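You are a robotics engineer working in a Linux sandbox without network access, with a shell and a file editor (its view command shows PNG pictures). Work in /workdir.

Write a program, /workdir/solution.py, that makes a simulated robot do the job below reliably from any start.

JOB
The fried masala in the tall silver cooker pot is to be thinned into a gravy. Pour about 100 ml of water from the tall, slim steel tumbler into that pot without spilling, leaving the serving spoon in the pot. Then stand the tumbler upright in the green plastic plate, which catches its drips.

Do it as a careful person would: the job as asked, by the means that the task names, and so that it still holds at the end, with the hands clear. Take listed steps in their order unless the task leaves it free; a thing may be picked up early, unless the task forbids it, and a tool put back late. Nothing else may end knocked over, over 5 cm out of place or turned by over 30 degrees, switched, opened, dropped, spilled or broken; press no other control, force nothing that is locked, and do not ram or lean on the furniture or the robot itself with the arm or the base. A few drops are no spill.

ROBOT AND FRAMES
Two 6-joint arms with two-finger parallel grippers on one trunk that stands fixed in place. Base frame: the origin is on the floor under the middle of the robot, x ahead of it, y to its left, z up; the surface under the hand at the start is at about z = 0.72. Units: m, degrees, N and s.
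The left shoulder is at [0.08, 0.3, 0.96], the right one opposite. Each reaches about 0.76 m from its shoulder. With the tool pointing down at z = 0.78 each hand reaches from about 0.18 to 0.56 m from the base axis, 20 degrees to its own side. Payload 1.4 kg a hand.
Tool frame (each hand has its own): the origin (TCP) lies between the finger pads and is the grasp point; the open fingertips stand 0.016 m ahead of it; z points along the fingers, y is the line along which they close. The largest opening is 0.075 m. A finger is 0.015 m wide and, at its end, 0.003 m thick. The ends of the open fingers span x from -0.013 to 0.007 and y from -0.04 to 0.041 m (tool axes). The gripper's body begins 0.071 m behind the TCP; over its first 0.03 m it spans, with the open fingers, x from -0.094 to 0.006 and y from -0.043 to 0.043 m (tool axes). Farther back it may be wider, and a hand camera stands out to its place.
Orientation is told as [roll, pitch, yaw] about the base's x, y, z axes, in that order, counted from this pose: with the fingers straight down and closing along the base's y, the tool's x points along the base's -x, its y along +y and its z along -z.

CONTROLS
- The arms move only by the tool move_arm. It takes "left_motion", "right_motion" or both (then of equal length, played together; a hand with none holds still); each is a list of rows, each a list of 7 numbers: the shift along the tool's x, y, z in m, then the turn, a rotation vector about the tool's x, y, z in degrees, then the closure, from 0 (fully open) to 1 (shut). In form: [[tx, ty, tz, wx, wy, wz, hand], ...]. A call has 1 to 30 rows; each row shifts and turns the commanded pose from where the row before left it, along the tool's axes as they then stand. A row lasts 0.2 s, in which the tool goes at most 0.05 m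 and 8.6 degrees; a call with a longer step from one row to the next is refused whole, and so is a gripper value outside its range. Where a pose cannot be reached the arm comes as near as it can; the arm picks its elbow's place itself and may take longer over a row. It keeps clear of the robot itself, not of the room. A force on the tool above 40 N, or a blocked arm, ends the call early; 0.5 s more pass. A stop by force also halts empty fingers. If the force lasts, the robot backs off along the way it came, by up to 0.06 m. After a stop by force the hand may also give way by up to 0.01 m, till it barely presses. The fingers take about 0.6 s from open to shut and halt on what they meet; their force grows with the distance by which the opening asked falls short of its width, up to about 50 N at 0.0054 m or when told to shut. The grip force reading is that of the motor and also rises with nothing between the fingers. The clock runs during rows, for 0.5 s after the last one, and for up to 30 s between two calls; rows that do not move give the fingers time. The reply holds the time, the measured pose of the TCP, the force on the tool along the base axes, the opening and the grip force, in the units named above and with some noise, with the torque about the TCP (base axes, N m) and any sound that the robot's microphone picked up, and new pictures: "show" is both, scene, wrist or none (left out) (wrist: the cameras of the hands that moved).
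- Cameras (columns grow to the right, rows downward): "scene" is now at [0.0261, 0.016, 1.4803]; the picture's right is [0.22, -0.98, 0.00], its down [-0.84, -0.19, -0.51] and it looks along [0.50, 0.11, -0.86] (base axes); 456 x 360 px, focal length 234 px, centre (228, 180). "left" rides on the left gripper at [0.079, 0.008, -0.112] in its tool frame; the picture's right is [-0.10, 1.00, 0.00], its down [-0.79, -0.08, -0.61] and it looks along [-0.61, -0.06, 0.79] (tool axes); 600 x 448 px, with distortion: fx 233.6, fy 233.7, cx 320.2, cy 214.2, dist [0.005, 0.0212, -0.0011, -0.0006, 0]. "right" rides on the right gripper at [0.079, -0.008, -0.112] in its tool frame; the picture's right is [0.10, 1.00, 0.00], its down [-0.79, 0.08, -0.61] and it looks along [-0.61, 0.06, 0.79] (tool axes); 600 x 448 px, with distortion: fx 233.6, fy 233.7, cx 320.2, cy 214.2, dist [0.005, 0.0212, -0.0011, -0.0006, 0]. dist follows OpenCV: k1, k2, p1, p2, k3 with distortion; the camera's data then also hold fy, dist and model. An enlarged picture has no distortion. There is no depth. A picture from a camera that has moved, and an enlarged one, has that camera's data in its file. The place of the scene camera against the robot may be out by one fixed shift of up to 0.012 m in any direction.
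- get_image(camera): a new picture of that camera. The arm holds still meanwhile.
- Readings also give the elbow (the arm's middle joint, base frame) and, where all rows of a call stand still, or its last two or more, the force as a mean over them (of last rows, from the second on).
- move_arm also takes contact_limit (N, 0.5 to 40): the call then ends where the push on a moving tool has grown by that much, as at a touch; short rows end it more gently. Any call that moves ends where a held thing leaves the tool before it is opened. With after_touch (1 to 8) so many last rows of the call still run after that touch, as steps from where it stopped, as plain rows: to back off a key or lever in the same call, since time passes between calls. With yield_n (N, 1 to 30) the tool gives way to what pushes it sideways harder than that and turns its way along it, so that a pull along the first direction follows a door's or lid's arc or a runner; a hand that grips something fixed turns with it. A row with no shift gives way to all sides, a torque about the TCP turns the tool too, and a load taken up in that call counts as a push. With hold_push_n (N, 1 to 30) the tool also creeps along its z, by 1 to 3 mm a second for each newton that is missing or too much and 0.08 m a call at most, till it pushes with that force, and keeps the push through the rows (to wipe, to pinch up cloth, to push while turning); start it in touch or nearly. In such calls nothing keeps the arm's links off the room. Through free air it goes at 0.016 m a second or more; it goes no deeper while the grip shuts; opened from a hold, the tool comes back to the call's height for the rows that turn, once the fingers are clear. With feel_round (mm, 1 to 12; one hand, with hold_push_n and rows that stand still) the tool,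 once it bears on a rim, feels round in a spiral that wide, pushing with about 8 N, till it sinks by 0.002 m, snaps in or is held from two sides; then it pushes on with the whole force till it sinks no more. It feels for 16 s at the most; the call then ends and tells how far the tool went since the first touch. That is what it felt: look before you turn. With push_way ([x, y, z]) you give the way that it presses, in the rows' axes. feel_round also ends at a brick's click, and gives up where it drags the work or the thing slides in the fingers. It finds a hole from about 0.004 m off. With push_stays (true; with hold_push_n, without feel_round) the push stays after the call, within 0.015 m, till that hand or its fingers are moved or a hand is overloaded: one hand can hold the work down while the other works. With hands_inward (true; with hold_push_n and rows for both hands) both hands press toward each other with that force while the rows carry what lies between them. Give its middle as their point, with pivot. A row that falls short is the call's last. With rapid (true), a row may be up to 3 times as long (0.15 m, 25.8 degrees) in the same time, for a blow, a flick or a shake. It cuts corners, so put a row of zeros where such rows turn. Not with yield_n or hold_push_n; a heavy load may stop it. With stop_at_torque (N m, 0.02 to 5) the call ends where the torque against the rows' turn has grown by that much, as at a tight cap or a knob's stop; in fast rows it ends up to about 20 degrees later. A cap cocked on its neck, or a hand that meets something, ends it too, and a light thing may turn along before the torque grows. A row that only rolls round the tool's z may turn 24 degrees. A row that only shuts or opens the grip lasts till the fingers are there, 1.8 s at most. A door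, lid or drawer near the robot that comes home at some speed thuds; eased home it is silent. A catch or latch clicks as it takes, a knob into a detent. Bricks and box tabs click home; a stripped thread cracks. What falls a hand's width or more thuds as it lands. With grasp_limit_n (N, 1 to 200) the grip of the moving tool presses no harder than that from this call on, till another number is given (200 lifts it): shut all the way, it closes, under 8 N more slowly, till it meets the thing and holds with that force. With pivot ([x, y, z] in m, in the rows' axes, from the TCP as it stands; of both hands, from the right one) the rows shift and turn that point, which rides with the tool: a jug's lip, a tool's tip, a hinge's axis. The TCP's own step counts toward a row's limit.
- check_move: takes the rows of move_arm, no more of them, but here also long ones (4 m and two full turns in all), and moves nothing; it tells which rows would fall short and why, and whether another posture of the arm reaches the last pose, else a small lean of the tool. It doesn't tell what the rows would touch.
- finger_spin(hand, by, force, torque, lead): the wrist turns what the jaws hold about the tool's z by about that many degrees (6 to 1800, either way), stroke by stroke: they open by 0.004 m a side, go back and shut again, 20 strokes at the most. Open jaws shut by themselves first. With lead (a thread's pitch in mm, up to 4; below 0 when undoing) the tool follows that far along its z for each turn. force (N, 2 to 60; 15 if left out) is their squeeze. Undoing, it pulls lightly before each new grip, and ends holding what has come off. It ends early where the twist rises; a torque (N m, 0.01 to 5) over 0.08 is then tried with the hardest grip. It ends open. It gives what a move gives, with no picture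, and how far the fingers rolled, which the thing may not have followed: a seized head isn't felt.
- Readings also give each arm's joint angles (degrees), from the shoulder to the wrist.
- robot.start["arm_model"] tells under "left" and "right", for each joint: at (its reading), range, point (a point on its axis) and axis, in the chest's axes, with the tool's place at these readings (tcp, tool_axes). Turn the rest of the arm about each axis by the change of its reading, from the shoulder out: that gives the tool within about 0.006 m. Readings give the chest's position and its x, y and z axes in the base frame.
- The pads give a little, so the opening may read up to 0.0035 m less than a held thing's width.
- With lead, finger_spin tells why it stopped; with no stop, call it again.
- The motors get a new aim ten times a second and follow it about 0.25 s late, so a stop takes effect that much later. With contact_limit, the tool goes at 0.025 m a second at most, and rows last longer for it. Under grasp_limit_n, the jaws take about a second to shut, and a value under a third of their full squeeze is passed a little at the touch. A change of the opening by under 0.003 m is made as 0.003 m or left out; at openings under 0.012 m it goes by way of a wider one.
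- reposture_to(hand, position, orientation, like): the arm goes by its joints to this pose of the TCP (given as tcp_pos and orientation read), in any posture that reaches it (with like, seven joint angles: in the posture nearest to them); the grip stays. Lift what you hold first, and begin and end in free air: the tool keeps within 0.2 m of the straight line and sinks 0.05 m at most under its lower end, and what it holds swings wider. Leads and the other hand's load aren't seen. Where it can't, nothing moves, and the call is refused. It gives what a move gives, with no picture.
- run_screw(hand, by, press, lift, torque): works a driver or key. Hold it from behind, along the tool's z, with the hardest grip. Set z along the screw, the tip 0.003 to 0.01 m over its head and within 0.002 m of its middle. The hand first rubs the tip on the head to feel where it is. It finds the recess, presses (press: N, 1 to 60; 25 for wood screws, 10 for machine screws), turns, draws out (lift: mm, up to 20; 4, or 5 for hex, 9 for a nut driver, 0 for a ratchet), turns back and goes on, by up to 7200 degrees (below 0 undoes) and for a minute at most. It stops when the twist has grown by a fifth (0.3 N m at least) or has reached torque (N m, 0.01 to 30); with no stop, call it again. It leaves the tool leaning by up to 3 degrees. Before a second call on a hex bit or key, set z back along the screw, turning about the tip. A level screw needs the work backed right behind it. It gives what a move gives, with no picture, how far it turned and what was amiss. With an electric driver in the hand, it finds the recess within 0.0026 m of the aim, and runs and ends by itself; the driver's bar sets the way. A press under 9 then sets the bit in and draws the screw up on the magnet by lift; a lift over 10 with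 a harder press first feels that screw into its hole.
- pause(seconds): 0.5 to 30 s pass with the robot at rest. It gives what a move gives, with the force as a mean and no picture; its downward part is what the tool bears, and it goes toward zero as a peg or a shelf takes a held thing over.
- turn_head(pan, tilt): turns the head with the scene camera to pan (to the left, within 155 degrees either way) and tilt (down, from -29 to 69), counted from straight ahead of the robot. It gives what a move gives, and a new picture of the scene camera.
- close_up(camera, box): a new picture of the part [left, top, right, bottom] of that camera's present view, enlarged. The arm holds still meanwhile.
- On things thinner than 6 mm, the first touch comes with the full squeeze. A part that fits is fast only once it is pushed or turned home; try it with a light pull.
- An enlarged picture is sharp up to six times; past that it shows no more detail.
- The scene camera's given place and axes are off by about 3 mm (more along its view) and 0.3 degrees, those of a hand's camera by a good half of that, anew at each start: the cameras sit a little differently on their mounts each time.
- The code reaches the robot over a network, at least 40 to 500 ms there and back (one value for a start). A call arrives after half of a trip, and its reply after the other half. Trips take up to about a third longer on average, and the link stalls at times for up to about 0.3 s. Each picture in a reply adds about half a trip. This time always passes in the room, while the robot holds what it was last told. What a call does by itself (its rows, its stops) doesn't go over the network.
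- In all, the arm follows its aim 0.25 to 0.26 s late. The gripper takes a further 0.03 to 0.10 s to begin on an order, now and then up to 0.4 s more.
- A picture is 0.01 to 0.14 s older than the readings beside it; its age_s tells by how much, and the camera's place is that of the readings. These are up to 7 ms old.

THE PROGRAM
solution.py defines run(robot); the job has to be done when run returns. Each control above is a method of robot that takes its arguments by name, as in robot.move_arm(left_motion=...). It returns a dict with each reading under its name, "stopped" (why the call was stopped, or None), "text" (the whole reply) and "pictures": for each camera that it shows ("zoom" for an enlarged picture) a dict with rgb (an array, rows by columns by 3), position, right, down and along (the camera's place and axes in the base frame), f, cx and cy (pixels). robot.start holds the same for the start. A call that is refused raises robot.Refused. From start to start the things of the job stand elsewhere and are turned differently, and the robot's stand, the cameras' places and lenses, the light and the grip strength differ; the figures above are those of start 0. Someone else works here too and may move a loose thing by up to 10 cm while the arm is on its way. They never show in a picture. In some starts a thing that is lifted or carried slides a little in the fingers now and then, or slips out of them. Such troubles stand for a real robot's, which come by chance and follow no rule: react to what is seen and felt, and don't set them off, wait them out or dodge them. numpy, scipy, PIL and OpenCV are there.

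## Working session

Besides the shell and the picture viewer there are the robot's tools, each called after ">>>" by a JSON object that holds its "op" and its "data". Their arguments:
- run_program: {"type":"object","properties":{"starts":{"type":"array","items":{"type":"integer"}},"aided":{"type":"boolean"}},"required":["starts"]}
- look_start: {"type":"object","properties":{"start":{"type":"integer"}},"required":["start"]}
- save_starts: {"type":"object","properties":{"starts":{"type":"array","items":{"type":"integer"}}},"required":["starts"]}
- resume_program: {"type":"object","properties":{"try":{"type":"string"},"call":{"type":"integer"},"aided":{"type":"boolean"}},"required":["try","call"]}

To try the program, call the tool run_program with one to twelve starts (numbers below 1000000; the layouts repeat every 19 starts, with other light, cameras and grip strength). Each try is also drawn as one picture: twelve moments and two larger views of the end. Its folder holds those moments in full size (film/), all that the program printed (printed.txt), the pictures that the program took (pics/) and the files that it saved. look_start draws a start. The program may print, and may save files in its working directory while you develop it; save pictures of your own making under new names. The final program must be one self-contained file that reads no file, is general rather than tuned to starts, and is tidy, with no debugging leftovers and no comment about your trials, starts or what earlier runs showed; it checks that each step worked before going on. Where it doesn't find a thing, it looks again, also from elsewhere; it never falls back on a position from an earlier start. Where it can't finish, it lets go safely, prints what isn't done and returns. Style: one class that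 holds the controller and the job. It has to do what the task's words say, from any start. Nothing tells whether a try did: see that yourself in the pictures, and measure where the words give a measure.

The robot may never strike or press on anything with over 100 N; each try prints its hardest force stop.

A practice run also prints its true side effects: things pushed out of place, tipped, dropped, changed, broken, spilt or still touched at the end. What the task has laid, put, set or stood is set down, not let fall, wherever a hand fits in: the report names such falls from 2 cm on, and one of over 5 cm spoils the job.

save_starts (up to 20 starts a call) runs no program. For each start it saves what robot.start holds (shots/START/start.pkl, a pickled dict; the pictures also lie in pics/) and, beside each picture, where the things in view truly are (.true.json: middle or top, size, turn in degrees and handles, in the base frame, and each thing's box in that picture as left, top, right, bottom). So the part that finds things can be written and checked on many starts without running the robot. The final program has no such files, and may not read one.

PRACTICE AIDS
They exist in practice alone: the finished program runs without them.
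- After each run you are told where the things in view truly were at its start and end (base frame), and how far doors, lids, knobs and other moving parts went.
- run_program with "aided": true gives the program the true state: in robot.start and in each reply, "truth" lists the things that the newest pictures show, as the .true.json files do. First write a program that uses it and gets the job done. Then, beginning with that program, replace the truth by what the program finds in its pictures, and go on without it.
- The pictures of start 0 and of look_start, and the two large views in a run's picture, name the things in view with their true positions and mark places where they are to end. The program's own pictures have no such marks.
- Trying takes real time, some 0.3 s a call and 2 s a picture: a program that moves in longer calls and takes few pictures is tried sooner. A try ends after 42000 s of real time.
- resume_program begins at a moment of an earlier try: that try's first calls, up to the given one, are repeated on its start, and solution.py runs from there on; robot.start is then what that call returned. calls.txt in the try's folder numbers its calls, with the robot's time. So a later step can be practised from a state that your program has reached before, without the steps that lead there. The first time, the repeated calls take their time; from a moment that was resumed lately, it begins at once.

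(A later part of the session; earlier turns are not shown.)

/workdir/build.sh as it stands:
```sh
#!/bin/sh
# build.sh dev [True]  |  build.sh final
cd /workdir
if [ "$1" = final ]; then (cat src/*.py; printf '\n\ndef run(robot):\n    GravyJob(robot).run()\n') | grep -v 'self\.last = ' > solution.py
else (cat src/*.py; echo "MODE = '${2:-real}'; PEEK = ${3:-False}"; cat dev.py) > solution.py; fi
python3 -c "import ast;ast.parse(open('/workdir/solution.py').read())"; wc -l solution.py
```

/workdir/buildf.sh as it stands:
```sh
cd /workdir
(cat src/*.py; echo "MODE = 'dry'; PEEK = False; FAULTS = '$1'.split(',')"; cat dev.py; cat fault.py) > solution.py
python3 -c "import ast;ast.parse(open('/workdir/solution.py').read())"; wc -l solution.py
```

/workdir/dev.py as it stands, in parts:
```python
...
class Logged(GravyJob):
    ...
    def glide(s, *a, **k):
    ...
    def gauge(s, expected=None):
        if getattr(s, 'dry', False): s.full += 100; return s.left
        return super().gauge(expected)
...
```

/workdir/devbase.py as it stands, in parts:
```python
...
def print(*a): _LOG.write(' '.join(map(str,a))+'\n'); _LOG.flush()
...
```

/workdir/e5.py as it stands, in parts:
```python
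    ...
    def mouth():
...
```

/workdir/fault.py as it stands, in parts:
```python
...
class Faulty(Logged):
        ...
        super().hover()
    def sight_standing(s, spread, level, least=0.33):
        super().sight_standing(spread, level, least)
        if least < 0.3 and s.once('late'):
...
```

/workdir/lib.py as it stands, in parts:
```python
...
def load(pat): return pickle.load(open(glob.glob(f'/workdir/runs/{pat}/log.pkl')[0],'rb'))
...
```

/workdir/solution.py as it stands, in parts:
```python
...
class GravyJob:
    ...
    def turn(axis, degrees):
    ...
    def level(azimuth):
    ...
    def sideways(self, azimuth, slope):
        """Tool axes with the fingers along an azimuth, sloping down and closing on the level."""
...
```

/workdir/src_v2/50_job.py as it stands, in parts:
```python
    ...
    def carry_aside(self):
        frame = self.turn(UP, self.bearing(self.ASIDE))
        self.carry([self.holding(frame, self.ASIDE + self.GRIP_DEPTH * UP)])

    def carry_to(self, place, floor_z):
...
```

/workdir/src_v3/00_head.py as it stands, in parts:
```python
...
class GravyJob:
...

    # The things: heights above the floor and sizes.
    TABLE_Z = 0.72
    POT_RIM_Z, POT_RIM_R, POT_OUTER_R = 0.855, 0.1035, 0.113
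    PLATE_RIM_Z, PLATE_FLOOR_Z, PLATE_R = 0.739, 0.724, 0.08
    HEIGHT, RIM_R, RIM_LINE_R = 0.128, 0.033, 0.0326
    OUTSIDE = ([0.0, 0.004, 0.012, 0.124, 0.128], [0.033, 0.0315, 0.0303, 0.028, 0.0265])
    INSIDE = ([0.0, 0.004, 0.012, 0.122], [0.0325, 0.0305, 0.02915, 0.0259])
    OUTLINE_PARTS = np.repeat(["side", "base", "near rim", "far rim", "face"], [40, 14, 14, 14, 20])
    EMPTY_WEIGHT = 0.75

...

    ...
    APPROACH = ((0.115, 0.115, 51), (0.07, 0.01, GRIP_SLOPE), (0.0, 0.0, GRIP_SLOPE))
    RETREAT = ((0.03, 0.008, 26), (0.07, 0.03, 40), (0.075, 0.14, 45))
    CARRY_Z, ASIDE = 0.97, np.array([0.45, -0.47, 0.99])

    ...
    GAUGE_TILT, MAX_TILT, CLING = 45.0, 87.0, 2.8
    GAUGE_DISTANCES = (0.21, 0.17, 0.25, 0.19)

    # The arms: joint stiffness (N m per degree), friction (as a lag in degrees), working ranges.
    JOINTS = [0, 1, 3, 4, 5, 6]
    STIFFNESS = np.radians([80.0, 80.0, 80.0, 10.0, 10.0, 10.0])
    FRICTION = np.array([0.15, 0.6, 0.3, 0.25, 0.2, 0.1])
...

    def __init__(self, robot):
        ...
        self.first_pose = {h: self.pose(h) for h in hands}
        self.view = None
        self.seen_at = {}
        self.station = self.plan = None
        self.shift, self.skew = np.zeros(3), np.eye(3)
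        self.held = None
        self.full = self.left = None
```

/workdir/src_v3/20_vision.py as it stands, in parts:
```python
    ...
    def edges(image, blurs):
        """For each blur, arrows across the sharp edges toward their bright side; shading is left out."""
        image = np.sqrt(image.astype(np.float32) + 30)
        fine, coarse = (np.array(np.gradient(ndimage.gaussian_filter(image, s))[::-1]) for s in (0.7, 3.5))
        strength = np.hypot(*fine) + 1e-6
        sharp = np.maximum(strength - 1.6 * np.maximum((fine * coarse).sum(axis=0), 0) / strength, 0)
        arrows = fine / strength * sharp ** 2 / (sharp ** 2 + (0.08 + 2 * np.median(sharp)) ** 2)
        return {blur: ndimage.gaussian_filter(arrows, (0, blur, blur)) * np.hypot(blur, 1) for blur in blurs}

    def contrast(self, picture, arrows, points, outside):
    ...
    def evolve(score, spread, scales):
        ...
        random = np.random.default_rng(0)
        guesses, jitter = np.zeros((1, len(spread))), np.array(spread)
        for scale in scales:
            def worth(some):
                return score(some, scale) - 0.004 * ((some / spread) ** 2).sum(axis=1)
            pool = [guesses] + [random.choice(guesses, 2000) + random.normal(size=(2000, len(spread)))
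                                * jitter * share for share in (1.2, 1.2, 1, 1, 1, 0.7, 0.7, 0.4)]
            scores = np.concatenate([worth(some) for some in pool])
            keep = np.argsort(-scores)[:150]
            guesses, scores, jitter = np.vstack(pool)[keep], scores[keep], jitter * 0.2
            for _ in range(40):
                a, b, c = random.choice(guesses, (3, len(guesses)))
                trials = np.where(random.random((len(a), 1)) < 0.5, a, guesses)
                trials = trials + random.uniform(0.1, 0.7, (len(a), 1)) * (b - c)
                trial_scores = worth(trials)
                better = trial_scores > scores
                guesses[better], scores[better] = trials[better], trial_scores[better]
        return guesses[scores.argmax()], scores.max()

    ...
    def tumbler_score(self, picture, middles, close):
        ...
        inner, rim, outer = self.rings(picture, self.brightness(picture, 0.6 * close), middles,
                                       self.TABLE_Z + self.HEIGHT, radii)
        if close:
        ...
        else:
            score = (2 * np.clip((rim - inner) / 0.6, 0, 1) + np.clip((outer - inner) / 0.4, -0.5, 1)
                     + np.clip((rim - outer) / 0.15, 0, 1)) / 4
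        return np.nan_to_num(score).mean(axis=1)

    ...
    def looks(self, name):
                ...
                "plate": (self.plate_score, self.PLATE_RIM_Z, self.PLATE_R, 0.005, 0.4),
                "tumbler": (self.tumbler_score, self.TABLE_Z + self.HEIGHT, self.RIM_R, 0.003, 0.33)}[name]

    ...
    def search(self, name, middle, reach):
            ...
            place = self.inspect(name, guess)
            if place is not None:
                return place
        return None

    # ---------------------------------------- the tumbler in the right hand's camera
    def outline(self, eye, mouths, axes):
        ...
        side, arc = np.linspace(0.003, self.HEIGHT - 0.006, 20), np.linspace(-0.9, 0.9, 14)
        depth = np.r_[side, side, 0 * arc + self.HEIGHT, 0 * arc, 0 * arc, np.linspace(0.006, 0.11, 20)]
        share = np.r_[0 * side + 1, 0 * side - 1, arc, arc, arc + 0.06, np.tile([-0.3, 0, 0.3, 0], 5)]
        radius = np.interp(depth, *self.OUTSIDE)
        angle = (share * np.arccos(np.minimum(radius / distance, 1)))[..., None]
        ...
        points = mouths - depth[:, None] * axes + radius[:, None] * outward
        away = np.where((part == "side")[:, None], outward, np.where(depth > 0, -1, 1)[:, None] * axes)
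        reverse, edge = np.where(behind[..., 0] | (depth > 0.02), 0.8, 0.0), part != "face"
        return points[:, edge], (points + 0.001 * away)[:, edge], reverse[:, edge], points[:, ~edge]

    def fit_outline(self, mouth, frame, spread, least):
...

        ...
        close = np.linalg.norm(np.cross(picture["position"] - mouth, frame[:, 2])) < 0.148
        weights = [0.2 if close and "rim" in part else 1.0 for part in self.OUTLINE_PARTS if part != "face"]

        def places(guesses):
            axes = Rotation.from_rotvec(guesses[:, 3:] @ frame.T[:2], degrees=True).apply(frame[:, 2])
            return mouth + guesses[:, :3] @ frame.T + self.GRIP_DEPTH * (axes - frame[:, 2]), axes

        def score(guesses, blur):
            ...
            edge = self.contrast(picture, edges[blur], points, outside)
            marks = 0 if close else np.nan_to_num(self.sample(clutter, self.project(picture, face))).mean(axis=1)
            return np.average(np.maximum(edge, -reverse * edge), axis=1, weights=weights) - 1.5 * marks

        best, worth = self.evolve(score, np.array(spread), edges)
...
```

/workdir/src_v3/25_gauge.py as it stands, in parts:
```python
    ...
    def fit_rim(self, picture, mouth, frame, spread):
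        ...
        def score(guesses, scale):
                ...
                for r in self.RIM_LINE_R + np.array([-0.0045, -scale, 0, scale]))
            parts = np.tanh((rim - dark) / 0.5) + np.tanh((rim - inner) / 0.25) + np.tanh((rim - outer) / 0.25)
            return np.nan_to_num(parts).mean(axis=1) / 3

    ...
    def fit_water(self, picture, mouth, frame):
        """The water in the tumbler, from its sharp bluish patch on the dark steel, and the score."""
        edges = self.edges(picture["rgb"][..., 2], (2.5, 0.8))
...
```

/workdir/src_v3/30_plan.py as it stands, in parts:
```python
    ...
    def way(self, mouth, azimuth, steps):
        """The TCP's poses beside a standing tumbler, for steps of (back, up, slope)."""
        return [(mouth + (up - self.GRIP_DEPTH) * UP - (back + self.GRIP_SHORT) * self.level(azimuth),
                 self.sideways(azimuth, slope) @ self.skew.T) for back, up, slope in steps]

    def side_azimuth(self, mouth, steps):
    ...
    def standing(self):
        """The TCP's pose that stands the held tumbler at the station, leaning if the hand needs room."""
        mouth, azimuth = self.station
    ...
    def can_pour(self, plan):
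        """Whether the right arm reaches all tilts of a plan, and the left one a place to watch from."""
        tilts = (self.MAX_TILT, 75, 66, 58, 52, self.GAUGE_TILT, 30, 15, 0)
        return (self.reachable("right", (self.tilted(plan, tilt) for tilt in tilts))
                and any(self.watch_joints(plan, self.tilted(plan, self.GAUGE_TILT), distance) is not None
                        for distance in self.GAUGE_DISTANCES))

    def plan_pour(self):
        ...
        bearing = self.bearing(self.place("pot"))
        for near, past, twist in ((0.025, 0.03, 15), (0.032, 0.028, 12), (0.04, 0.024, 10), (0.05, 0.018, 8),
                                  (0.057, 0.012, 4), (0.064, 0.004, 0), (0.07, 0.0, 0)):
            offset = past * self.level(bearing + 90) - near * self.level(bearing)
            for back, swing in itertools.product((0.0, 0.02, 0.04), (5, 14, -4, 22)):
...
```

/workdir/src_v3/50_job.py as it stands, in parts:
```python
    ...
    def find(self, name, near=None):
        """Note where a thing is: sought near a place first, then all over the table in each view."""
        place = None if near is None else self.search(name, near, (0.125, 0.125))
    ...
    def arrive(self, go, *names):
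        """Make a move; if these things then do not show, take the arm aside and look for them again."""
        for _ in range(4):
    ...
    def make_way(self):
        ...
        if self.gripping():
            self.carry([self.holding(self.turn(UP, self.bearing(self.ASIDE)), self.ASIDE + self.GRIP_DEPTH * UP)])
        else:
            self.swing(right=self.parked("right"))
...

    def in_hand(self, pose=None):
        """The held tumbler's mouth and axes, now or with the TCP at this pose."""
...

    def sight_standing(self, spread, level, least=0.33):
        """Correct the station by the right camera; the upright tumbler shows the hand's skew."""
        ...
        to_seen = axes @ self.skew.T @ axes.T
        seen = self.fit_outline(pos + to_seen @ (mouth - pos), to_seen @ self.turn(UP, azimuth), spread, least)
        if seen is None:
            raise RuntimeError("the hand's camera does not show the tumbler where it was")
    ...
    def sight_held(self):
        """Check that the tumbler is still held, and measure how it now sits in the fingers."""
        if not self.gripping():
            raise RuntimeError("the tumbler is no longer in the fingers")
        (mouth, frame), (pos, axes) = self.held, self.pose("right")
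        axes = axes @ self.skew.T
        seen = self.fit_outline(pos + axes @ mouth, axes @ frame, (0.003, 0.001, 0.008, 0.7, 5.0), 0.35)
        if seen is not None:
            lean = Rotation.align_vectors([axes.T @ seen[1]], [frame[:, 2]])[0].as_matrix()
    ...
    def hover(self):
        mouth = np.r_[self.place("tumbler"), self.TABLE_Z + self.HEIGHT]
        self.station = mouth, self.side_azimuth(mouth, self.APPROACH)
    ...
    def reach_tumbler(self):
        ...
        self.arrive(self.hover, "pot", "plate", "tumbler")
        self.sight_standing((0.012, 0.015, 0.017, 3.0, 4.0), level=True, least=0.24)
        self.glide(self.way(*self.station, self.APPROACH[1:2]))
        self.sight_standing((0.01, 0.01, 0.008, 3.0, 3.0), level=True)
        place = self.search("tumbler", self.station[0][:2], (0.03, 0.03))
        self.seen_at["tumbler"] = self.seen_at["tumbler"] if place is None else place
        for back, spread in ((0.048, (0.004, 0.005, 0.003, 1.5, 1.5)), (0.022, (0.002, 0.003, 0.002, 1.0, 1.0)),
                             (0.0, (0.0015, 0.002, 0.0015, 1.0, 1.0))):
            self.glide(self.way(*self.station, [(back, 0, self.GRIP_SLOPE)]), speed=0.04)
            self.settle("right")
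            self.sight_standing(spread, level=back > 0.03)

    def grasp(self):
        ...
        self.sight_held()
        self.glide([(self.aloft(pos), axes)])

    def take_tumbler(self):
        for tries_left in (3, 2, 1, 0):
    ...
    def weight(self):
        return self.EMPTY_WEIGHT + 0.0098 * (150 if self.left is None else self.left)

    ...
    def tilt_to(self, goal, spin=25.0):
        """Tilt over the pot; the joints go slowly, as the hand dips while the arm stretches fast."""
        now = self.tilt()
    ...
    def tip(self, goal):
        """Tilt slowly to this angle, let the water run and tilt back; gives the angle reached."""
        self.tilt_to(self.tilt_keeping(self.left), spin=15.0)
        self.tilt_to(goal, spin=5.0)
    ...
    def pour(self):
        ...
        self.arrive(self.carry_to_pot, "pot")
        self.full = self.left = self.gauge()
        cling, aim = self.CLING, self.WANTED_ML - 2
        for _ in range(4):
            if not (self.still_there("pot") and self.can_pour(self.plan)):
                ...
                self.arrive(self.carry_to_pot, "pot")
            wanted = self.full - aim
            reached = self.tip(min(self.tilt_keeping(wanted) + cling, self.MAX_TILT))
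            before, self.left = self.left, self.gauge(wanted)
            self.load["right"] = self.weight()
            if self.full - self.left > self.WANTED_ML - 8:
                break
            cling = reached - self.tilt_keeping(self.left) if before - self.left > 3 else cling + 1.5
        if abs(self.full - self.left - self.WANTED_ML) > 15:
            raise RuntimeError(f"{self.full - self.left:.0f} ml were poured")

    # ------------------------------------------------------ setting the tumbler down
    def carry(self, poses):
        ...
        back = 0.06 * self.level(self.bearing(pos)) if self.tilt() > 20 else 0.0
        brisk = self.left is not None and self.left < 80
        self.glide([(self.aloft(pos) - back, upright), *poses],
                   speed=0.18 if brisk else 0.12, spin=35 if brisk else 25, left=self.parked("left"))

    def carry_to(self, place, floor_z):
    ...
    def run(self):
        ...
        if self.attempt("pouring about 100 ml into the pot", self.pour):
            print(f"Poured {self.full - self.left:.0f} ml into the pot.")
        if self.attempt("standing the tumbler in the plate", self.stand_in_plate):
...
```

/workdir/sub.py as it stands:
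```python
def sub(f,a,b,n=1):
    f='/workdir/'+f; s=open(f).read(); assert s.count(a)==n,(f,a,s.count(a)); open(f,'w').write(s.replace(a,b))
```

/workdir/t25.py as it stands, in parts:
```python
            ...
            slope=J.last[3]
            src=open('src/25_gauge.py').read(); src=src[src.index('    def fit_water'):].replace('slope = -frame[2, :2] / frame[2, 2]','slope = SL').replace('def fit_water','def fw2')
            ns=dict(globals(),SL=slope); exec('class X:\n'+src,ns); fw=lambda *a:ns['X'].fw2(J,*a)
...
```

```bash
cd /workdir; cat > e1.py <<'E'
from sub import sub
V,G,P,J='src/20_vision.py','src/25_gauge.py','src/30_plan.py','src/50_job.py'
sub(V,'''        """For each blur, arrows across the sharp edges toward their bright side; shading is left out."""
        image = np.sqrt(image.astype(np.float32) + 30)
        fine, coarse = (np.array(np.gradient(ndimage.gaussian_filter(image, s))[::-1]) for s in (0.7, 3.5))
        strength = np.hypot(*fine) + 1e-6
        sharp = np.maximum(strength - 1.6 * np.maximum((fine * coarse).sum(axis=0), 0) / strength, 0)
        arrows = fine / strength * sharp ** 2 / (sharp ** 2 + (0.08 + 2 * np.median(sharp)) ** 2)
        return {blur: ndimage.gaussian_filter(arrows, (0, blur, blur)) * np.hypot(blur, 1) for blur in blurs}
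''','''        """For each blur, arrows across sharp edges toward their bright side, without shading."""
        image = np.sqrt(image.astype(np.float32) + 30)
        fine, coarse = (np.array(np.gradient(ndimage.gaussian_filter(image, blur))[::-1])
                        for blur in (0.7, 3.5))
        strength = np.hypot(*fine) + 1e-6
        shading = np.maximum((fine * coarse).sum(axis=0), 0) / strength
        sharp = np.maximum(strength - 1.6 * shading, 0)
        arrows = fine / strength * sharp ** 2 / (sharp ** 2 + (0.08 + 2 * np.median(sharp)) ** 2)
        return {blur: ndimage.gaussian_filter(arrows, (0, blur, blur)) * np.hypot(blur, 1)
                for blur in blurs}
''')
sub(V,'''        guesses, jitter = np.zeros((1, len(spread))), np.array(spread)
        for scale in scales:
            def worth(some):
                return score(some, scale) - 0.004 * ((some / spread) ** 2).sum(axis=1)
            pool = [guesses] + [random.choice(guesses, 2000) + random.normal(size=(2000, len(spread)))
                                * jitter * share for share in (1.2, 1.2, 1, 1, 1, 0.7, 0.7, 0.4)]
            scores = np.concatenate([worth(some) for some in pool])
''','''        guesses, jitter = np.zeros((1, len(spread))), np.array(spread)

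        def worth(some, scale):
            return score(some, scale) - 0.004 * ((some / spread) ** 2).sum(axis=1)

        for scale in scales:
            pool = [guesses]
            for share in (1.2, 1.2, 1, 1, 1, 0.7, 0.7, 0.4):
                parents = random.choice(guesses, 2000)
                pool.append(parents + random.normal(size=parents.shape) * jitter * share)
            scores = np.concatenate([worth(some, scale) for some in pool])
''')
sub(V,'''                trials = np.where(random.random((len(a), 1)) < 0.5, a, guesses)
                trials = trials + random.uniform(0.1, 0.7, (len(a), 1)) * (b - c)
                trial_scores = worth(trials)
                better = trial_scores > scores
                guesses[better], scores[better] = trials[better], trial_scores[better]
''','''                rivals = np.where(random.random((len(a), 1)) < 0.5, a, guesses)
                rivals = rivals + random.uniform(0.1, 0.7, (len(a), 1)) * (b - c)
                rival_scores = worth(rivals, scale)
                better = rival_scores > scores
                guesses[better], scores[better] = rivals[better], rival_scores[better]
''')
sub(V,'''            score = (2 * np.clip((rim - inner) / 0.6, 0, 1) + np.clip((outer - inner) / 0.4, -0.5, 1)
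                     + np.clip((rim - outer) / 0.15, 0, 1)) / 4
''','''            score = (2 * np.clip((rim - inner) / 0.6, 0, 1) + np.clip((rim - outer) / 0.15, 0, 1)
                     + np.clip((outer - inner) / 0.4, -0.5, 1)) / 4
''')
sub(V,'''(self.tumbler_score, self.TABLE_Z + self.HEIGHT, self.RIM_R, 0.003, 0.33)}[name]''','''(self.tumbler_score, self.MOUTH_Z, self.RIM_R, 0.003, 0.33)}[name]''')
sub(V,'''self.TABLE_Z + self.HEIGHT, radii)''','''self.MOUTH_Z, radii)''')
sub(J,'''self.TABLE_Z + self.HEIGHT]''','''self.MOUTH_Z]''',2)
sub(V,'''        depth = np.r_[side, side, 0 * arc + self.HEIGHT, 0 * arc, 0 * arc, np.linspace(0.006, 0.11, 20)]
        share = np.r_[0 * side + 1, 0 * side - 1, arc, arc, arc + 0.06, np.tile([-0.3, 0, 0.3, 0], 5)]
''','''        depth = np.r_[side, side, np.repeat([self.HEIGHT, 0, 0], 14), np.linspace(0.006, 0.11, 20)]
        share = np.r_[np.repeat([1, -1], 20), arc, arc, arc + 0.06, np.tile([-0.3, 0, 0.3, 0], 5)]
''')
sub(V,'''        away = np.where((part == "side")[:, None], outward, np.where(depth > 0, -1, 1)[:, None] * axes)
''','''        endward = np.where(depth > 0, -1, 1)[:, None] * axes
        away = np.where((part == "side")[:, None], outward, endward)
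''')
sub(V,'''        weights = [0.2 if close and "rim" in part else 1.0 for part in self.OUTLINE_PARTS if part != "face"]
''','''        weights = [0.2 if close and "rim" in part else 1.0
                   for part in self.OUTLINE_PARTS if part != "face"]
''')
sub(V,'''            axes = Rotation.from_rotvec(guesses[:, 3:] @ frame.T[:2], degrees=True).apply(frame[:, 2])
''','''            leans = Rotation.from_rotvec(guesses[:, 3:] @ frame.T[:2], degrees=True)
            axes = leans.apply(frame[:, 2])
''')
sub(V,'''            marks = 0 if close else np.nan_to_num(self.sample(clutter, self.project(picture, face))).mean(axis=1)
            return np.average(np.maximum(edge, -reverse * edge), axis=1, weights=weights) - 1.5 * marks
''','''            worth = np.average(np.maximum(edge, -reverse * edge), axis=1, weights=weights)
            if close:
                return worth
            marks = np.nan_to_num(self.sample(clutter, self.project(picture, face)))
            return worth - 1.5 * marks.mean(axis=1)
''')
sub(G,'''            parts = np.tanh((rim - dark) / 0.5) + np.tanh((rim - inner) / 0.25) + np.tanh((rim - outer) / 0.25)
''','''            parts = (np.tanh((rim - dark) / 0.5) + np.tanh((rim - inner) / 0.25)
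                     + np.tanh((rim - outer) / 0.25))
''')
sub(G,'''"""The water in the tumbler, from its sharp bluish patch on the dark steel, and the score."""''','''"""The amount of water, from its sharp bluish patch on the dark steel, and the score."""''')
sub(P,'''        return [(mouth + (up - self.GRIP_DEPTH) * UP - (back + self.GRIP_SHORT) * self.level(azimuth),
                 self.sideways(azimuth, slope) @ self.skew.T) for back, up, slope in steps]
''','''        ahead = self.level(azimuth)
        grip = mouth - self.GRIP_DEPTH * UP - self.GRIP_SHORT * ahead
        return [(grip + up * UP - back * ahead, self.sideways(azimuth, slope) @ self.skew.T)
                for back, up, slope in steps]
''')
sub(P,'''"""The TCP's pose that stands the held tumbler at the station, leaning if the hand needs room."""''','''"""The TCP's pose that stands the tumbler at the station; it leans if the hand needs room."""''')
sub(P,'''stands the tumbler at the station; it leans if the hand needs room."""''','''stands the tumbler at the station, leaning if room is short."""''')
sub(P,'''        """Whether the right arm reaches all tilts of a plan, and the left one a place to watch from."""
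        tilts = (self.MAX_TILT, 75, 66, 58, 52, self.GAUGE_TILT, 30, 15, 0)
        return (self.reachable("right", (self.tilted(plan, tilt) for tilt in tilts))
                and any(self.watch_joints(plan, self.tilted(plan, self.GAUGE_TILT), distance) is not None
''','''        """Whether the right arm reaches all tilts of a plan, and the left one a place to watch."""
        tilts = (self.MAX_TILT, 75, 66, 58, 52, self.GAUGE_TILT, 30, 15, 0)
        gauging = self.tilted(plan, self.GAUGE_TILT)
        return (self.reachable("right", (self.tilted(plan, tilt) for tilt in tilts))
                and any(self.watch_joints(plan, gauging, distance) is not None
''')
sub(P,'''        for near, past, twist in ((0.025, 0.03, 15), (0.032, 0.028, 12), (0.04, 0.024, 10), (0.05, 0.018, 8),
                                  (0.057, 0.012, 4), (0.064, 0.004, 0), (0.07, 0.0, 0)):
''','''        for near, past, twist in self.LIP_PLACES:
''')
H='src/00_head.py'
sub(H,'''    GAUGE_DISTANCES = (0.21, 0.17, 0.25, 0.19)
''','''    GAUGE_DISTANCES = (0.21, 0.17, 0.25, 0.19)
    # The lip's places over the pot, best first: short of the middle, past it, the tumbler's twist.
    LIP_PLACES = ((0.025, 0.03, 15), (0.032, 0.028, 12), (0.04, 0.024, 10), (0.05, 0.018, 8),
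                  (0.057, 0.012, 4), (0.064, 0.004, 0), (0.07, 0.0, 0))
''')
sub(H,'''    # The things: heights above the floor and sizes.
    TABLE_Z = 0.72
    POT_RIM_Z, POT_RIM_R, POT_OUTER_R = 0.855, 0.1035, 0.113
    PLATE_RIM_Z, PLATE_FLOOR_Z, PLATE_R = 0.739, 0.724, 0.08
    HEIGHT, RIM_R, RIM_LINE_R = 0.128, 0.033, 0.0326
''','''    # Pot and plate: heights above the floor and radii.
    POT_RIM_Z, POT_RIM_R, POT_OUTER_R = 0.855, 0.1035, 0.113
    PLATE_RIM_Z, PLATE_FLOOR_Z, PLATE_R = 0.739, 0.724, 0.08

    # The tumbler: its sizes, and its walls as radii at depths under the mouth.
    MOUTH_Z, HEIGHT, RIM_R, RIM_LINE_R = 0.848, 0.128, 0.033, 0.0326
''')
sub(H,'''    OUTLINE_PARTS = np.repeat(["side", "base", "near rim", "far rim", "face"], [40, 14, 14, 14, 20])''','''    OUTLINE_PARTS = np.repeat(["side", "base", "near rim", "far rim", "face"], [40, 14, 14, 14, 20])''')
sub(H,'''    RETREAT = (''','''    # The last steps: how far back, the doubt about the tumbler's pose, and the least score.
    CLOSING_IN = ((0.048, (0.004, 0.005, 0.003, 1.5, 1.5), 0.42),
                  (0.022, (0.002, 0.003, 0.002, 1.0, 1.0), 0.33),
                  (0.0, (0.0015, 0.002, 0.0015, 1.0, 1.0), 0.36))
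    XRETREAT = (''')
s=open('/workdir/'+H).read()
i=s.index('    # The last steps'); j=s.index('    XRETREAT'); k=s.index('\n',j)+1
s=s[:i]+s[j:k].replace('XRETREAT','RETREAT')+s[i:j]+'    # The height at which the tumbler is carried, and where the right hand waits.\n'+s[k:]
open('/workdir/'+H,'w').write(s)
sub(H,'''        self.view = None
        self.seen_at = {}
        self.station = self.plan = None
        self.shift, self.skew = np.zeros(3), np.eye(3)
        self.held = None
        self.full = self.left = None
''','''        self.view = None  # the head camera's present view
        self.seen_at = {}  # where the head camera last saw each thing
        self.shift = np.zeros(3)  # from the head camera's places to the right hand's
        self.skew = np.eye(3)  # how the right hand is truly turned against its readings
        self.station = None  # the standing tumbler's mouth and the azimuth it is taken from
        self.held = None  # the held tumbler's mouth and axes in the tool frame
        self.plan = None  # how the tumbler is held over the pot
        self.water_at_first = self.water = None  # what the tumbler holds
''')
sub(J,'''"""Note where a thing is: sought near a place first, then all over the table in each view."""''','''"""Note where a thing is: sought near a place first, then all over in each view."""''')
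sub(J,'''"""Make a move; if these things then do not show, take the arm aside and look for them again."""''','''"""Make a move; if these things then do not show, clear the view and find them anew."""''')
sub(J,'''            self.carry([self.holding(self.turn(UP, self.bearing(self.ASIDE)), self.ASIDE + self.GRIP_DEPTH * UP)])
''','''            frame = self.turn(UP, self.bearing(self.ASIDE))
            self.carry([self.holding(frame, self.ASIDE + self.GRIP_DEPTH * UP)])
''')
sub(J,'''    def sight_standing(self, spread, level, least=0.33):''','''    def sight_standing(self, spread, least, level=True):''')
sub(J,'''        seen = self.fit_outline(pos + to_seen @ (mouth - pos), to_seen @ self.turn(UP, azimuth), spread, least)
''','''        frame = to_seen @ self.turn(UP, azimuth)
        seen = self.fit_outline(pos + to_seen @ (mouth - pos), frame, spread, least)
''')
sub(J,'''        seen = self.fit_outline(pos + axes @ mouth, axes @ frame, (0.003, 0.001, 0.008, 0.7, 5.0), 0.35)
''','''        spread = (0.003, 0.001, 0.008, 0.7, 5.0)
        seen = self.fit_outline(pos + axes @ mouth, axes @ frame, spread, least=0.35)
''')
sub(J,'''3.0, 4.0), level=True, least=0.24)''','''3.0, 4.0), least=0.24)''')
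sub(J,'''3.0, 3.0), level=True)''','''3.0, 3.0), least=0.42)''')
sub(J,'''        self.seen_at["tumbler"] = self.seen_at["tumbler"] if place is None else place
        for back, spread in ((0.048, (0.004, 0.005, 0.003, 1.5, 1.5)), (0.022, (0.002, 0.003, 0.002, 1.0, 1.0)),
                             (0.0, (0.0015, 0.002, 0.0015, 1.0, 1.0))):
''','''        if place is not None:
            self.seen_at["tumbler"] = place
        for back, spread, least in self.CLOSING_IN:
''')
sub(J,'''self.sight_standing(spread, level=back > 0.03)''','''self.sight_standing(spread, least, level=back > 0.03)''')
sub(J,'''        if not self.gripping():
            raise RuntimeError("the tumbler is no longer in the fingers")
        (mouth, frame)''','''        self.check_grip()
        (mouth, frame)''')
sub(J,'''    def in_hand(self, pose=None):''','''    def check_grip(self):
        if not self.gripping():
            raise RuntimeError("the tumbler is not in the fingers")

    def in_hand(self, pose=None):''')
sub(J,'''        if not self.gripping():
            raise RuntimeError("the fingers did not close on the tumbler")
''','''        self.check_grip()
''')
sub(J,'''        self.glide([(self.aloft(pos), axes)])
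''','''        self.glide([(self.aloft(pos), axes)])
        self.check_grip()
''')
sub(J,'''"""Tilt over the pot; the joints go slowly, as the hand dips while the arm stretches fast."""''','''"""Tilt over the pot; the joints go slowly, as a fast stretch makes the hand dip."""''')
sub(J,'''        return self.EMPTY_WEIGHT + 0.0098 * (150 if self.left is None else self.left)''','''        return self.EMPTY_WEIGHT + 0.0098 * (150 if self.water is None else self.water)

    def poured(self):
        return self.water_at_first - self.water''')
sub(J,'''self.tilt_keeping(self.left), spin''','''self.tilt_keeping(self.water), spin''')
sub(J,'''        self.full = self.left = self.gauge()
        cling, aim = self.CLING, self.WANTED_ML - 2
''','''        self.water_at_first = self.water = self.gauge()
        cling, to_keep = self.CLING, self.water - self.WANTED_ML + 2
''')
sub(J,'''            wanted = self.full - aim
            reached = self.tip(min(self.tilt_keeping(wanted) + cling, self.MAX_TILT))
            before, self.left = self.left, self.gauge(wanted)
            self.load["right"] = self.weight()
            if self.full - self.left > self.WANTED_ML - 8:
                break
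            cling = reached - self.tilt_keeping(self.left) if before - self.left > 3 else cling + 1.5
        if abs(self.full - self.left - self.WANTED_ML) > 15:
            raise RuntimeError(f"{self.full - self.left:.0f} ml were poured")
''','''            reached = self.tip(min(self.tilt_keeping(to_keep) + cling, self.MAX_TILT))
            before, self.water = self.water, self.gauge(to_keep)
            self.load["right"] = self.weight()
            if self.poured() > self.WANTED_ML - 8:
                break
            flowed = before - self.water > 3
            cling = reached - self.tilt_keeping(self.water) if flowed else cling + 1.5
        if abs(self.poured() - self.WANTED_ML) > 15:
            raise RuntimeError(f"{self.poured():.0f} ml were poured")
''')
sub(J,'''        brisk = self.left is not None and self.left < 80
        self.glide([(self.aloft(pos) - back, upright), *poses],
                   speed=0.18 if brisk else 0.12, spin=35 if brisk else 25, left=self.parked("left"))
''','''        speed, spin = (0.18, 35) if self.water is not None and self.water < 80 else (0.12, 25)
        self.glide([(self.aloft(pos) - back, upright), *poses], speed, spin,
                   left=self.parked("left"))
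''')
sub(J,'''{self.full - self.left:.0f} ml into''','''{self.poured():.0f} ml into''')
sub('dev.py','s.full += 100; return s.left','s.water_at_first += 100; return s.water')
sub('fault.py','''s, spread, level, least=0.33):
        super().sight_standing(spread, level, least)''','''s, spread, least, level=True):
        super().sight_standing(spread, least, level)''')
E
python3 e1.py && sh build.sh final && awk 'length>100 {print FNR": "$0}' solution.py; grep -n "self\.left\|self\.full\|TABLE_Z" solution.py; python3 -m pyflakes solution.py 2>&1 | head; sed -n 1,90p solution.py; grep -h "^water" runs/*/dev.txt | awk '$2>100{print int($2)}' | sort -n | uniq -c | tr '\n' ' '
```

```text
999 solution.py
python3.13: No module named pyflakes
"""Pour about 100 ml from the steel tumbler into the cooker pot, then stand it in the plate.

The head camera finds pot, tumbler and plate. The right hand takes the tumbler from the side,
guided by its own camera, and pours in stages. Between the stages the left hand's camera looks
into the tumbler and measures the water that is left. Units: m, ml, N and degrees.
"""
import itertools

import cv2
import numpy as np
from scipy import ndimage, optimize
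from scipy.spatial.transform import Rotation

UP = np.array([0.0, 0.0, 1.0])


class GravyJob:
    WANTED_ML = 100.0

    # Pot and plate: heights above the floor and radii.
    POT_RIM_Z, POT_RIM_R, POT_OUTER_R = 0.855, 0.1035, 0.113
    PLATE_RIM_Z, PLATE_FLOOR_Z, PLATE_R = 0.739, 0.724, 0.08

    # The tumbler: its sizes, and its walls as radii at depths under the mouth.
    MOUTH_Z, HEIGHT, RIM_R, RIM_LINE_R = 0.848, 0.128, 0.033, 0.0326
    OUTSIDE = ([0.0, 0.004, 0.012, 0.124, 0.128], [0.033, 0.0315, 0.0303, 0.028, 0.0265])
    INSIDE = ([0.0, 0.004, 0.012, 0.122], [0.0325, 0.0305, 0.02915, 0.0259])
    OUTLINE_PARTS = np.repeat(["side", "base", "near rim", "far rim", "face"], [40, 14, 14, 14, 20])
    EMPTY_WEIGHT = 0.75

    # The head camera: pan and tilt of its views; middle and half size of the area searched.
    HEAD_VIEWS = ((0, 52), (14, 58), (-16, 50))
    WORK_AREA = ((0.56, 0.0), (0.26, 0.46))

    # The grip: how far under the rim and short of the axis, and the fingers' slope.
    GRIP_DEPTH, GRIP_SHORT, GRIP_SLOPE = 0.056, 0.004, 21.0
    # The hand's ways to and from a standing tumbler, as (back, up, slope) from the grip.
    APPROACH = ((0.115, 0.115, 51), (0.07, 0.01, GRIP_SLOPE), (0.0, 0.0, GRIP_SLOPE))
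    RETREAT = ((0.03, 0.008, 26), (0.07, 0.03, 40), (0.075, 0.14, 45))
    # The last steps: how far back, the doubt about the tumbler's pose, and the least score.
    CLOSING_IN = ((0.048, (0.004, 0.005, 0.003, 1.5, 1.5), 0.42),
                  (0.022, (0.002, 0.003, 0.002, 1.0, 1.0), 0.33),
                  (0.0, (0.0015, 0.002, 0.0015, 1.0, 1.0), 0.36))
    # The height at which the tumbler is carried, and where the right hand waits.
    CARRY_Z, ASIDE = 0.97, np.array([0.45, -0.47, 0.99])

    # Pouring: tilts from upright, and about how much further than level with the lip water needs.
    GAUGE_TILT, MAX_TILT, CLING = 45.0, 87.0, 2.8
    GAUGE_DISTANCES = (0.21, 0.17, 0.25, 0.19)
    # The lip's places over the pot, best first: short of the middle, past it, the tumbler's twist.
    LIP_PLACES = ((0.025, 0.03, 15), (0.032, 0.028, 12), (0.04, 0.024, 10), (0.05, 0.018, 8),
                  (0.057, 0.012, 4), (0.064, 0.004, 0), (0.07, 0.0, 0))

    # The arms: joint stiffness (N m per degree), friction (as a lag in degrees), working ranges.
    JOINTS = [0, 1, 3, 4, 5, 6]
    STIFFNESS = np.radians([80.0, 80.0, 80.0, 10.0, 10.0, 10.0])
    FRICTION = np.array([0.15, 0.6, 0.3, 0.25, 0.2, 0.1])
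    EASY_RANGE = np.array([[-120, 120], [-60, 100], [27, 168], [-82, 82], [12, 168], [-110, 110]])
    TOOL_DOWN = np.diag([-1.0, 1.0, -1.0])
    LEFT_CAMERA = np.array([0.079, 0.008, -0.112])

    def __init__(self, robot):
        self.robot = robot
        self.state = robot.start
        self.chest = np.array(robot.start["chest position"])
        self.model = robot.start["arm_model"]
        hands = ("left", "right")
        self.aim = {h: self.joints(h) for h in hands}
        self.sent = {h: self.forward(h, self.aim[h])[:2] for h in hands}
        self.heading = {h: np.zeros(6) for h in hands}
        self.trim = {h: np.zeros(6) for h in hands}
        self.closure = {h: 0.0 for h in hands}
        self.load = {h: 0.0 for h in hands}
        self.first_pose = {h: self.pose(h) for h in hands}
        self.view = None  # the head camera's present view
        self.seen_at = {}  # where the head camera last saw each thing
        self.shift = np.zeros(3)  # from the head camera's places to the right hand's
        self.skew = np.eye(3)  # how the right hand is truly turned against its readings
        self.station = None  # the standing tumbler's mouth and the azimuth it is taken from
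        self.held = None  # the held tumbler's mouth and axes in the tool frame
        self.plan = None  # how the tumbler is held over the pot
        self.water_at_first = self.water = None  # what the tumbler holds

    # ------------------------------------------------------------------ geometry

    @staticmethod
    def turn(axis, degrees):
        return cv2.Rodrigues(np.asarray(axis, float) * np.radians(degrees))[0]

    @staticmethod
      1 118       1 124       1 125       4 126       1 127       5 128       4 129       6 130       5 131       6 132      10 133       9 134       2 135       5 136       6 137       2 138       4 139       7 140       6 141       2 142       3 144       3 145       1 146       3 147       1 157 
```

```bash
cd /workdir; sed -i 's/^from scipy import ndimage, optimize$/from scipy import ndimage/' src/00_head.py; sh build.sh final; grep -c "optimize" solution.py; python3 - <<'E'
import ast,re
s=open('solution.py').read(); t=ast.parse(s); c=[n for n in t.body if isinstance(n,ast.ClassDef)][0]
names=[n.name for n in c.body if isinstance(n,ast.FunctionDef)]
for n in c.body:
    if isinstance(n,ast.Assign):
        names+=[x.id for x in ast.walk(n.targets[0]) if isinstance(x,ast.Name)]
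print('unused',[n for n in names if not re.search(r'self\.'+n+r'\b',s)])
defined=set(names)|set(re.findall(r'self\.(\w+)(?:, self\.\w+)* =',s))|{'skew','water'}
print('undefined',set(re.findall(r'self\.(\w+)',s))-defined)
for f in c.body:
    if isinstance(f,ast.FunctionDef):
        st={x.id for x in ast.walk(f) if isinstance(x,ast.Name) and isinstance(x.ctx,ast.Store)}|{a.arg for a in f.args.args}
        ld={x.id for x in ast.walk(f) if isinstance(x,ast.Name) and isinstance(x.ctx,ast.Load)}
        if st-ld-{'_'}: print(f.name,st-ld-{'_'})
E
grep -n -B1 -A1 '^$' solution.py | awk 'prev ~ /^[0-9]+:$/ && $0 ~ /^[0-9]+:$/ {print} {prev=$0}'; sed -n '/# ----.* looking around/,$p' solution.py
```

```text
999 solution.py
0
unused ['__init__', 'run']
undefined set()
pot_score {'close'}
plate_score {'close'}
hand_points {'self'}
16:
274:
997:
    # ------------------------------------------------------------ looking around

    def parked(self, hand):
        """Joint angles that leave the head camera a clear view of the table."""
        if hand == "left":
            return self.inverse(hand, np.array([0.33, 0.5, 1.02]), self.sideways(35, 60))
        return self.inverse(hand, self.ASIDE, self.sideways(self.bearing(self.ASIDE), 45))

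    def park(self):
        poses = {hand: self.pose(hand) for hand in self.aim}
        self.swing(**{hand: self.inverse(hand, pos + 0.07 * UP, axes, slack=6)
                      for hand, (pos, axes) in poses.items()})
        self.swing(**{hand: self.parked(hand) for hand in poses})
        self.turn_head(*self.HEAD_VIEWS[0])

    def turn_head(self, pan, tilt):
        self.view = self.call("turn_head", pan=pan, tilt=tilt)["pictures"]["scene"]

    def find(self, name, near=None):
        """Note where a thing is: sought near a place first, then all over in each view."""
        place = None if near is None else self.search(name, near, (0.125, 0.125))
        for view in self.HEAD_VIEWS:
            if place is None:
                self.turn_head(*view)
                place = self.search(name, *self.WORK_AREA)
        if place is None:
            raise RuntimeError(f"the {name} was not found")
        self.seen_at[name] = place

    def still_there(self, name):
        """Whether a thing, which the arm may partly hide, shows where it was last seen."""
        place = self.inspect(name, self.seen_at[name], leniency=1.7)
        return place is not None and np.linalg.norm(place - self.seen_at[name]) < 0.007

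    def arrive(self, go, *names):
        """Make a move; if these things then do not show, clear the view and find them anew."""
        for _ in range(4):
            go()
            missing = {name: self.seen_at[name] for name in names if not self.still_there(name)}
            if not missing:
                return
            self.make_way()
            for name, before in missing.items():
                self.find(name, before)
            if all(np.linalg.norm(self.seen_at[name] - missing[name]) < 0.007 for name in missing):
                return go()
        raise RuntimeError("the things do not stay in one place")

    def make_way(self):
        """Take the arms, with what they hold, out of the head camera's view of the table."""
        if self.gripping():
            frame = self.turn(UP, self.bearing(self.ASIDE))
            self.carry([self.holding(frame, self.ASIDE + self.GRIP_DEPTH * UP)])
        else:
            self.swing(right=self.parked("right"))

    # -------------------------------------------------------- taking the tumbler

    def gripping(self):
        return self.closure["right"] > 0 and 0.048 < self.state["right_gripper_width"] < 0.069

    def check_grip(self):
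        if not self.gripping():
            raise RuntimeError("the tumbler is not in the fingers")

    def in_hand(self, pose=None):
        """The held tumbler's mouth and axes, now or with the TCP at this pose."""
        pos, axes = pose or self.pose("right")
        return pos + axes @ self.held[0], axes @ self.held[1]

    def sight_standing(self, spread, least, level=True):
        """Correct the station by the right camera; the upright tumbler shows the hand's skew."""
        (mouth, azimuth), (pos, axes) = self.station, self.pose("right")
        to_seen = axes @ self.skew.T @ axes.T
        frame = to_seen @ self.turn(UP, azimuth)
        seen = self.fit_outline(pos + to_seen @ (mouth - pos), frame, spread, least)
        if seen is None:
            raise RuntimeError("the hand's camera does not show the tumbler where it was")
        if level:
            self.skew = Rotation.align_vectors([axes.T @ UP], [axes.T @ seen[1]])[0].as_matrix()
        middle = pos + axes @ self.skew @ axes.T @ (seen[0] - self.GRIP_DEPTH * seen[1] - pos)
        self.station = middle + self.GRIP_DEPTH * UP, azimuth

    def sight_held(self):
        """Check that the tumbler is still held, and measure how it now sits in the fingers."""
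        self.check_grip()
        (mouth, frame), (pos, axes) = self.held, self.pose("right")
        axes = axes @ self.skew.T
        spread = (0.003, 0.001, 0.008, 0.7, 5.0)
        seen = self.fit_outline(pos + axes @ mouth, axes @ frame, spread, least=0.35)
        if seen is not None:
            lean = Rotation.align_vectors([axes.T @ seen[1]], [frame[:, 2]])[0].as_matrix()
            self.held = axes.T @ (seen[0] - pos), lean @ frame

    def hover(self):
        mouth = np.r_[self.place("tumbler"), self.MOUTH_Z]
        self.station = mouth, self.side_azimuth(mouth, self.APPROACH)
        self.swing(right=self.inverse("right", *self.way(*self.station, self.APPROACH)[0], slack=6))

    def reach_tumbler(self):
        """Bring the open fingers round the tumbler, looking at it anew before each step."""
        self.shift, self.skew = np.zeros(3), np.eye(3)
        for name in ("pot", "plate", "tumbler"):
            self.find(name)
        self.arrive(self.hover, "pot", "plate", "tumbler")
        self.sight_standing((0.012, 0.015, 0.017, 3.0, 4.0), least=0.24)
        self.glide(self.way(*self.station, self.APPROACH[1:2]))
        self.sight_standing((0.01, 0.01, 0.008, 3.0, 3.0), least=0.42)
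        place = self.search("tumbler", self.station[0][:2], (0.03, 0.03))
        if place is not None:
            self.seen_at["tumbler"] = place
        for back, spread, least in self.CLOSING_IN:
            self.glide(self.way(*self.station, [(back, 0, self.GRIP_SLOPE)]), speed=0.04)
            self.settle("right")
            self.sight_standing(spread, least, level=back > 0.03)

    def grasp(self):
        self.reach_tumbler()
        self.set_fingers("right", 1.0, grasp_limit_n=40)
        self.check_grip()
        (mouth, azimuth), (pos, axes) = self.station, self.pose("right")
        self.held = axes.T @ (mouth - pos), axes.T @ self.turn(UP, azimuth)
        self.shift = mouth - np.r_[self.seen_at["tumbler"], self.MOUTH_Z]
        if np.linalg.norm(self.shift[:2]) > 0.03:
            self.shift[:2] = 0.0
        self.set_load(self.weight())
        self.glide([(pos + 0.03 * UP, axes)], speed=0.04)
        self.sight_held()
        self.glide([(self.aloft(pos), axes)])
        self.check_grip()

    def take_tumbler(self):
        for tries_left in (3, 2, 1, 0):
            try:
                return self.grasp()
            except RuntimeError:
                self.let_go()
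                if not tries_left:
                    raise

    # ------------------------------------------------------------------- pouring

    def weight(self):
        return self.EMPTY_WEIGHT + 0.0098 * (150 if self.water is None else self.water)

    def poured(self):
        return self.water_at_first - self.water

    def tilt(self):
        return self.angle(self.in_hand()[1][:, 2], UP)

    def tilt_to(self, goal, spin=25.0):
        """Tilt over the pot; the joints go slowly, as a fast stretch makes the hand dip."""
        now = self.tilt()
        tilts = np.linspace(now, goal, 2 + int(abs(goal - now) / 8))[1:]
        self.glide([self.tilted(self.plan, t) for t in tilts], spin=spin, joint_speed=9.0)

    def carry_to_pot(self):
        """Bring the tumbler over the pot, at its gauging tilt."""
        self.plan = self.plan_pour()
        self.glide([self.tilted(self.plan, min(self.tilt(), self.GAUGE_TILT))])
        self.tilt_to(self.GAUGE_TILT)

    def watch(self, distance):
        """Bring the left camera this far from the tumbler's mouth; False if it cannot get there."""
        self.closure["left"] = 1.0
        q = self.watch_joints(self.plan, self.pose("right"), distance)
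        if q is not None:
            self.swing(left=q)
        return q is not None

    def gauge(self, expected=None):
        """The water in the tumbler; an unclear or unexpected reading is taken again."""
        self.sight_held()
        readings = []
        for distance in self.GAUGE_DISTANCES:
            if not self.watch(distance):
                continue
            mouth, frame = self.in_hand()
            mouth = self.fit_rim(self.zoom("left", mouth, 0.075), mouth, frame, 0.013)[0]
            picture = self.zoom("left", mouth, 0.043)
            mouth, rim_worth = self.fit_rim(picture, mouth, frame, 0.002)
            ml, water_worth = self.fit_water(picture, mouth, frame)
            if rim_worth > 0.35 and water_worth > 0.3:
                if water_worth > 0.4 and expected is not None and abs(ml - expected) < 10:
                    return ml
                agreeing = [other for other in readings if abs(other - ml) < 6]
                if agreeing:
                    return float(np.mean(agreeing + [ml]))
                readings.append(ml)
        raise RuntimeError("the water in the tumbler cannot be measured")

    def tip(self, goal):
        """Tilt slowly to this angle, let the water run and tilt back; gives the angle reached."""
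        self.tilt_to(self.tilt_keeping(self.water), spin=15.0)
        self.tilt_to(goal, spin=5.0)
        short = goal - self.tilt()
        if short > 0.4:
            self.tilt_to(goal + short, spin=5.0)
        self.call("pause", seconds=1.5 if short > 0.4 else 2.5)
        reached = self.tilt()
        self.tilt_to(self.GAUGE_TILT)
        return reached

    def pour(self):
        """Pour a little short of the amount, measure what is left, and top up if need be."""
        self.arrive(self.carry_to_pot, "pot")
        self.water_at_first = self.water = self.gauge()
        cling, to_keep = self.CLING, self.water - self.WANTED_ML + 2
        for _ in range(4):
            if not (self.still_there("pot") and self.can_pour(self.plan)):
                self.swing(left=self.parked("left"))
                self.arrive(self.carry_to_pot, "pot")
            reached = self.tip(min(self.tilt_keeping(to_keep) + cling, self.MAX_TILT))
            before, self.water = self.water, self.gauge(to_keep)
            self.load["right"] = self.weight()
            if self.poured() > self.WANTED_ML - 8:
                break
            flowed = before - self.water > 3
            cling = reached - self.tilt_keeping(self.water) if flowed else cling + 1.5
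        if abs(self.poured() - self.WANTED_ML) > 15:
            raise RuntimeError(f"{self.poured():.0f} ml were poured")

    # ------------------------------------------------------ setting the tumbler down

    def carry(self, poses):
        """Raise the tumbler upright clear of the pot and carry it on; the left arm makes way."""
        (pos, axes), frame = self.pose("right"), self.in_hand()[1]
        upright = Rotation.align_vectors([UP], [frame[:, 2]])[0].as_matrix() @ axes
        back = 0.06 * self.level(self.bearing(pos)) if self.tilt() > 20 else 0.0
        speed, spin = (0.18, 35) if self.water is not None and self.water < 80 else (0.12, 25)
        self.glide([(self.aloft(pos) - back, upright), *poses], speed, spin,
                   left=self.parked("left"))

    def carry_to(self, place, floor_z):
        """Bring the tumbler high above a place, then down near it."""
        mouth = np.r_[place, floor_z + self.HEIGHT]
        self.station = mouth, self.side_azimuth(mouth, self.APPROACH[-1:] + self.RETREAT)
        pos, axes = self.standing()
        self.carry([(self.aloft(pos), axes), (pos + 0.035 * UP, axes)])
        self.sight_held()

    def carry_to_plate(self):
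        self.carry_to(self.place("plate"), self.PLATE_FLOOR_Z + self.shift[2])

    def lower(self):
        """Lower the tumbler at the station until the hand no longer follows its aim."""
        pos, axes = self.standing()
        miss = self.pose("right")[0] - self.forward("right", self.aim["right"])[0]
        for depth in np.arange(0.011, 0.04, 0.005):
            self.glide([(pos - depth * UP - miss, axes)], speed=0.03)
            if self.pose("right")[0][2] > pos[2] - depth + 0.007:
                return
        raise RuntimeError("the tumbler did not touch down")

    def release(self):
        """Open the right hand, draw it back from the station and park it."""
        self.aim["right"], self.heading["right"] = self.joints("right"), np.zeros(6)
        self.set_load(0.0)
        self.set_fingers("right", 0.0)
        pos = self.pose("right")[0]
        if pos[2] < 0.88:
            mouth, azimuth = self.station
            back = (mouth - pos) @ self.level(azimuth) - self.GRIP_SHORT
            if back < 0.02:
                mouth = pos + self.GRIP_DEPTH * UP + self.GRIP_SHORT * self.level(azimuth)
            steps = [step for step in self.RETREAT if step[0] > min(back, 0.06)]
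            self.glide(self.way(mouth, azimuth, steps), speed=0.09)
        self.swing(right=self.parked("right"))

    def let_go(self):
        """Set down at the station what the right hand holds, and take the hand away."""
        if self.gripping() and self.in_hand()[0][2] > self.station[0][2] + 0.008:
            self.carry_to(self.station[0][:2], self.station[0][2] - self.HEIGHT)
            self.lower()
        self.release()

    def stand_in_plate(self):
        for _ in range(3):
            if not self.gripping():
                self.take_tumbler()
            self.arrive(self.carry_to_plate, "plate")
            self.lower()
            self.release()
            self.find("plate", self.seen_at["plate"])
            self.find("tumbler", self.seen_at["plate"])
            if np.linalg.norm(self.seen_at["tumbler"] - self.seen_at["plate"]) < 0.028:
                return
        raise RuntimeError("it was not seen standing in the plate")

    # ------------------------------------------------------------------- the job

    def attempt(self, what, *steps):
        try:
            for step in steps:
                step()
        except (RuntimeError, self.robot.Refused) as trouble:
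            print(f"Not done: {what} ({trouble}).")
            return False
        return True

    def run(self):
        if not self.attempt("the whole job", self.park, self.take_tumbler):
            return
        if self.attempt("pouring about 100 ml into the pot", self.pour):
            print(f"Poured {self.poured():.0f} ml into the pot.")
        if self.attempt("standing the tumbler in the plate", self.stand_in_plate):
            print("The tumbler stands in the plate.")
        else:
            self.attempt("putting the tumbler down", self.let_go)


def run(robot):
    GravyJob(robot).run()
```

```bash
cd /workdir; python3 - <<'E'
p='src/10_motion.py'; s=open(p).read().rstrip('\n')+'\n'; open(p,'w').write(s)
E
sh build.sh final; sed -n 268,278p solution.py; grep -n -B1 -A0 "# -----" solution.py | head -40; cp solution.py final_v1.py
```

```text
998 solution.py
        self.call("move_arm", right_motion=path)

    def set_fingers(self, hand, closure, **options):
        self.closure[hand] = closure
        self.play({hand: [self.aim[hand]] * 4}, **options)

    # ------------------------------------------------------------------ pictures

    @staticmethod
    def project(picture, points):
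        offset = np.asarray(points) - picture["position"]
83-
84:    # ------------------------------------------------------------------ geometry
--
110-
111:    # ---------------------------------------------------------------- kinematics
--
157-
158:    # -------------------------------------------------------------------- motion
--
273-
274:    # ------------------------------------------------------------------ pictures
--
367-
368:    # ------------------------------------------------ finding with the head camera
--
438-
439:    # ---------------------------------------- the tumbler in the right hand's camera
--
494-
495:    # ------------------------------------------ the water in the left hand's camera
--
563-        return self.water_ml(depth(best[None])[0], np.linalg.norm(slope)), worth
564:    # ------------------------------------------------------------------ planning
--
684-
685:    # ------------------------------------------------------------ looking around
--
740-
741:    # -------------------------------------------------------- taking the tumbler
--
824-
825:    # ------------------------------------------------------------------- pouring
--
907-
908:    # ------------------------------------------------------ setting the tumbler down
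--
974-
975:    # ------------------------------------------------------------------- the job
```

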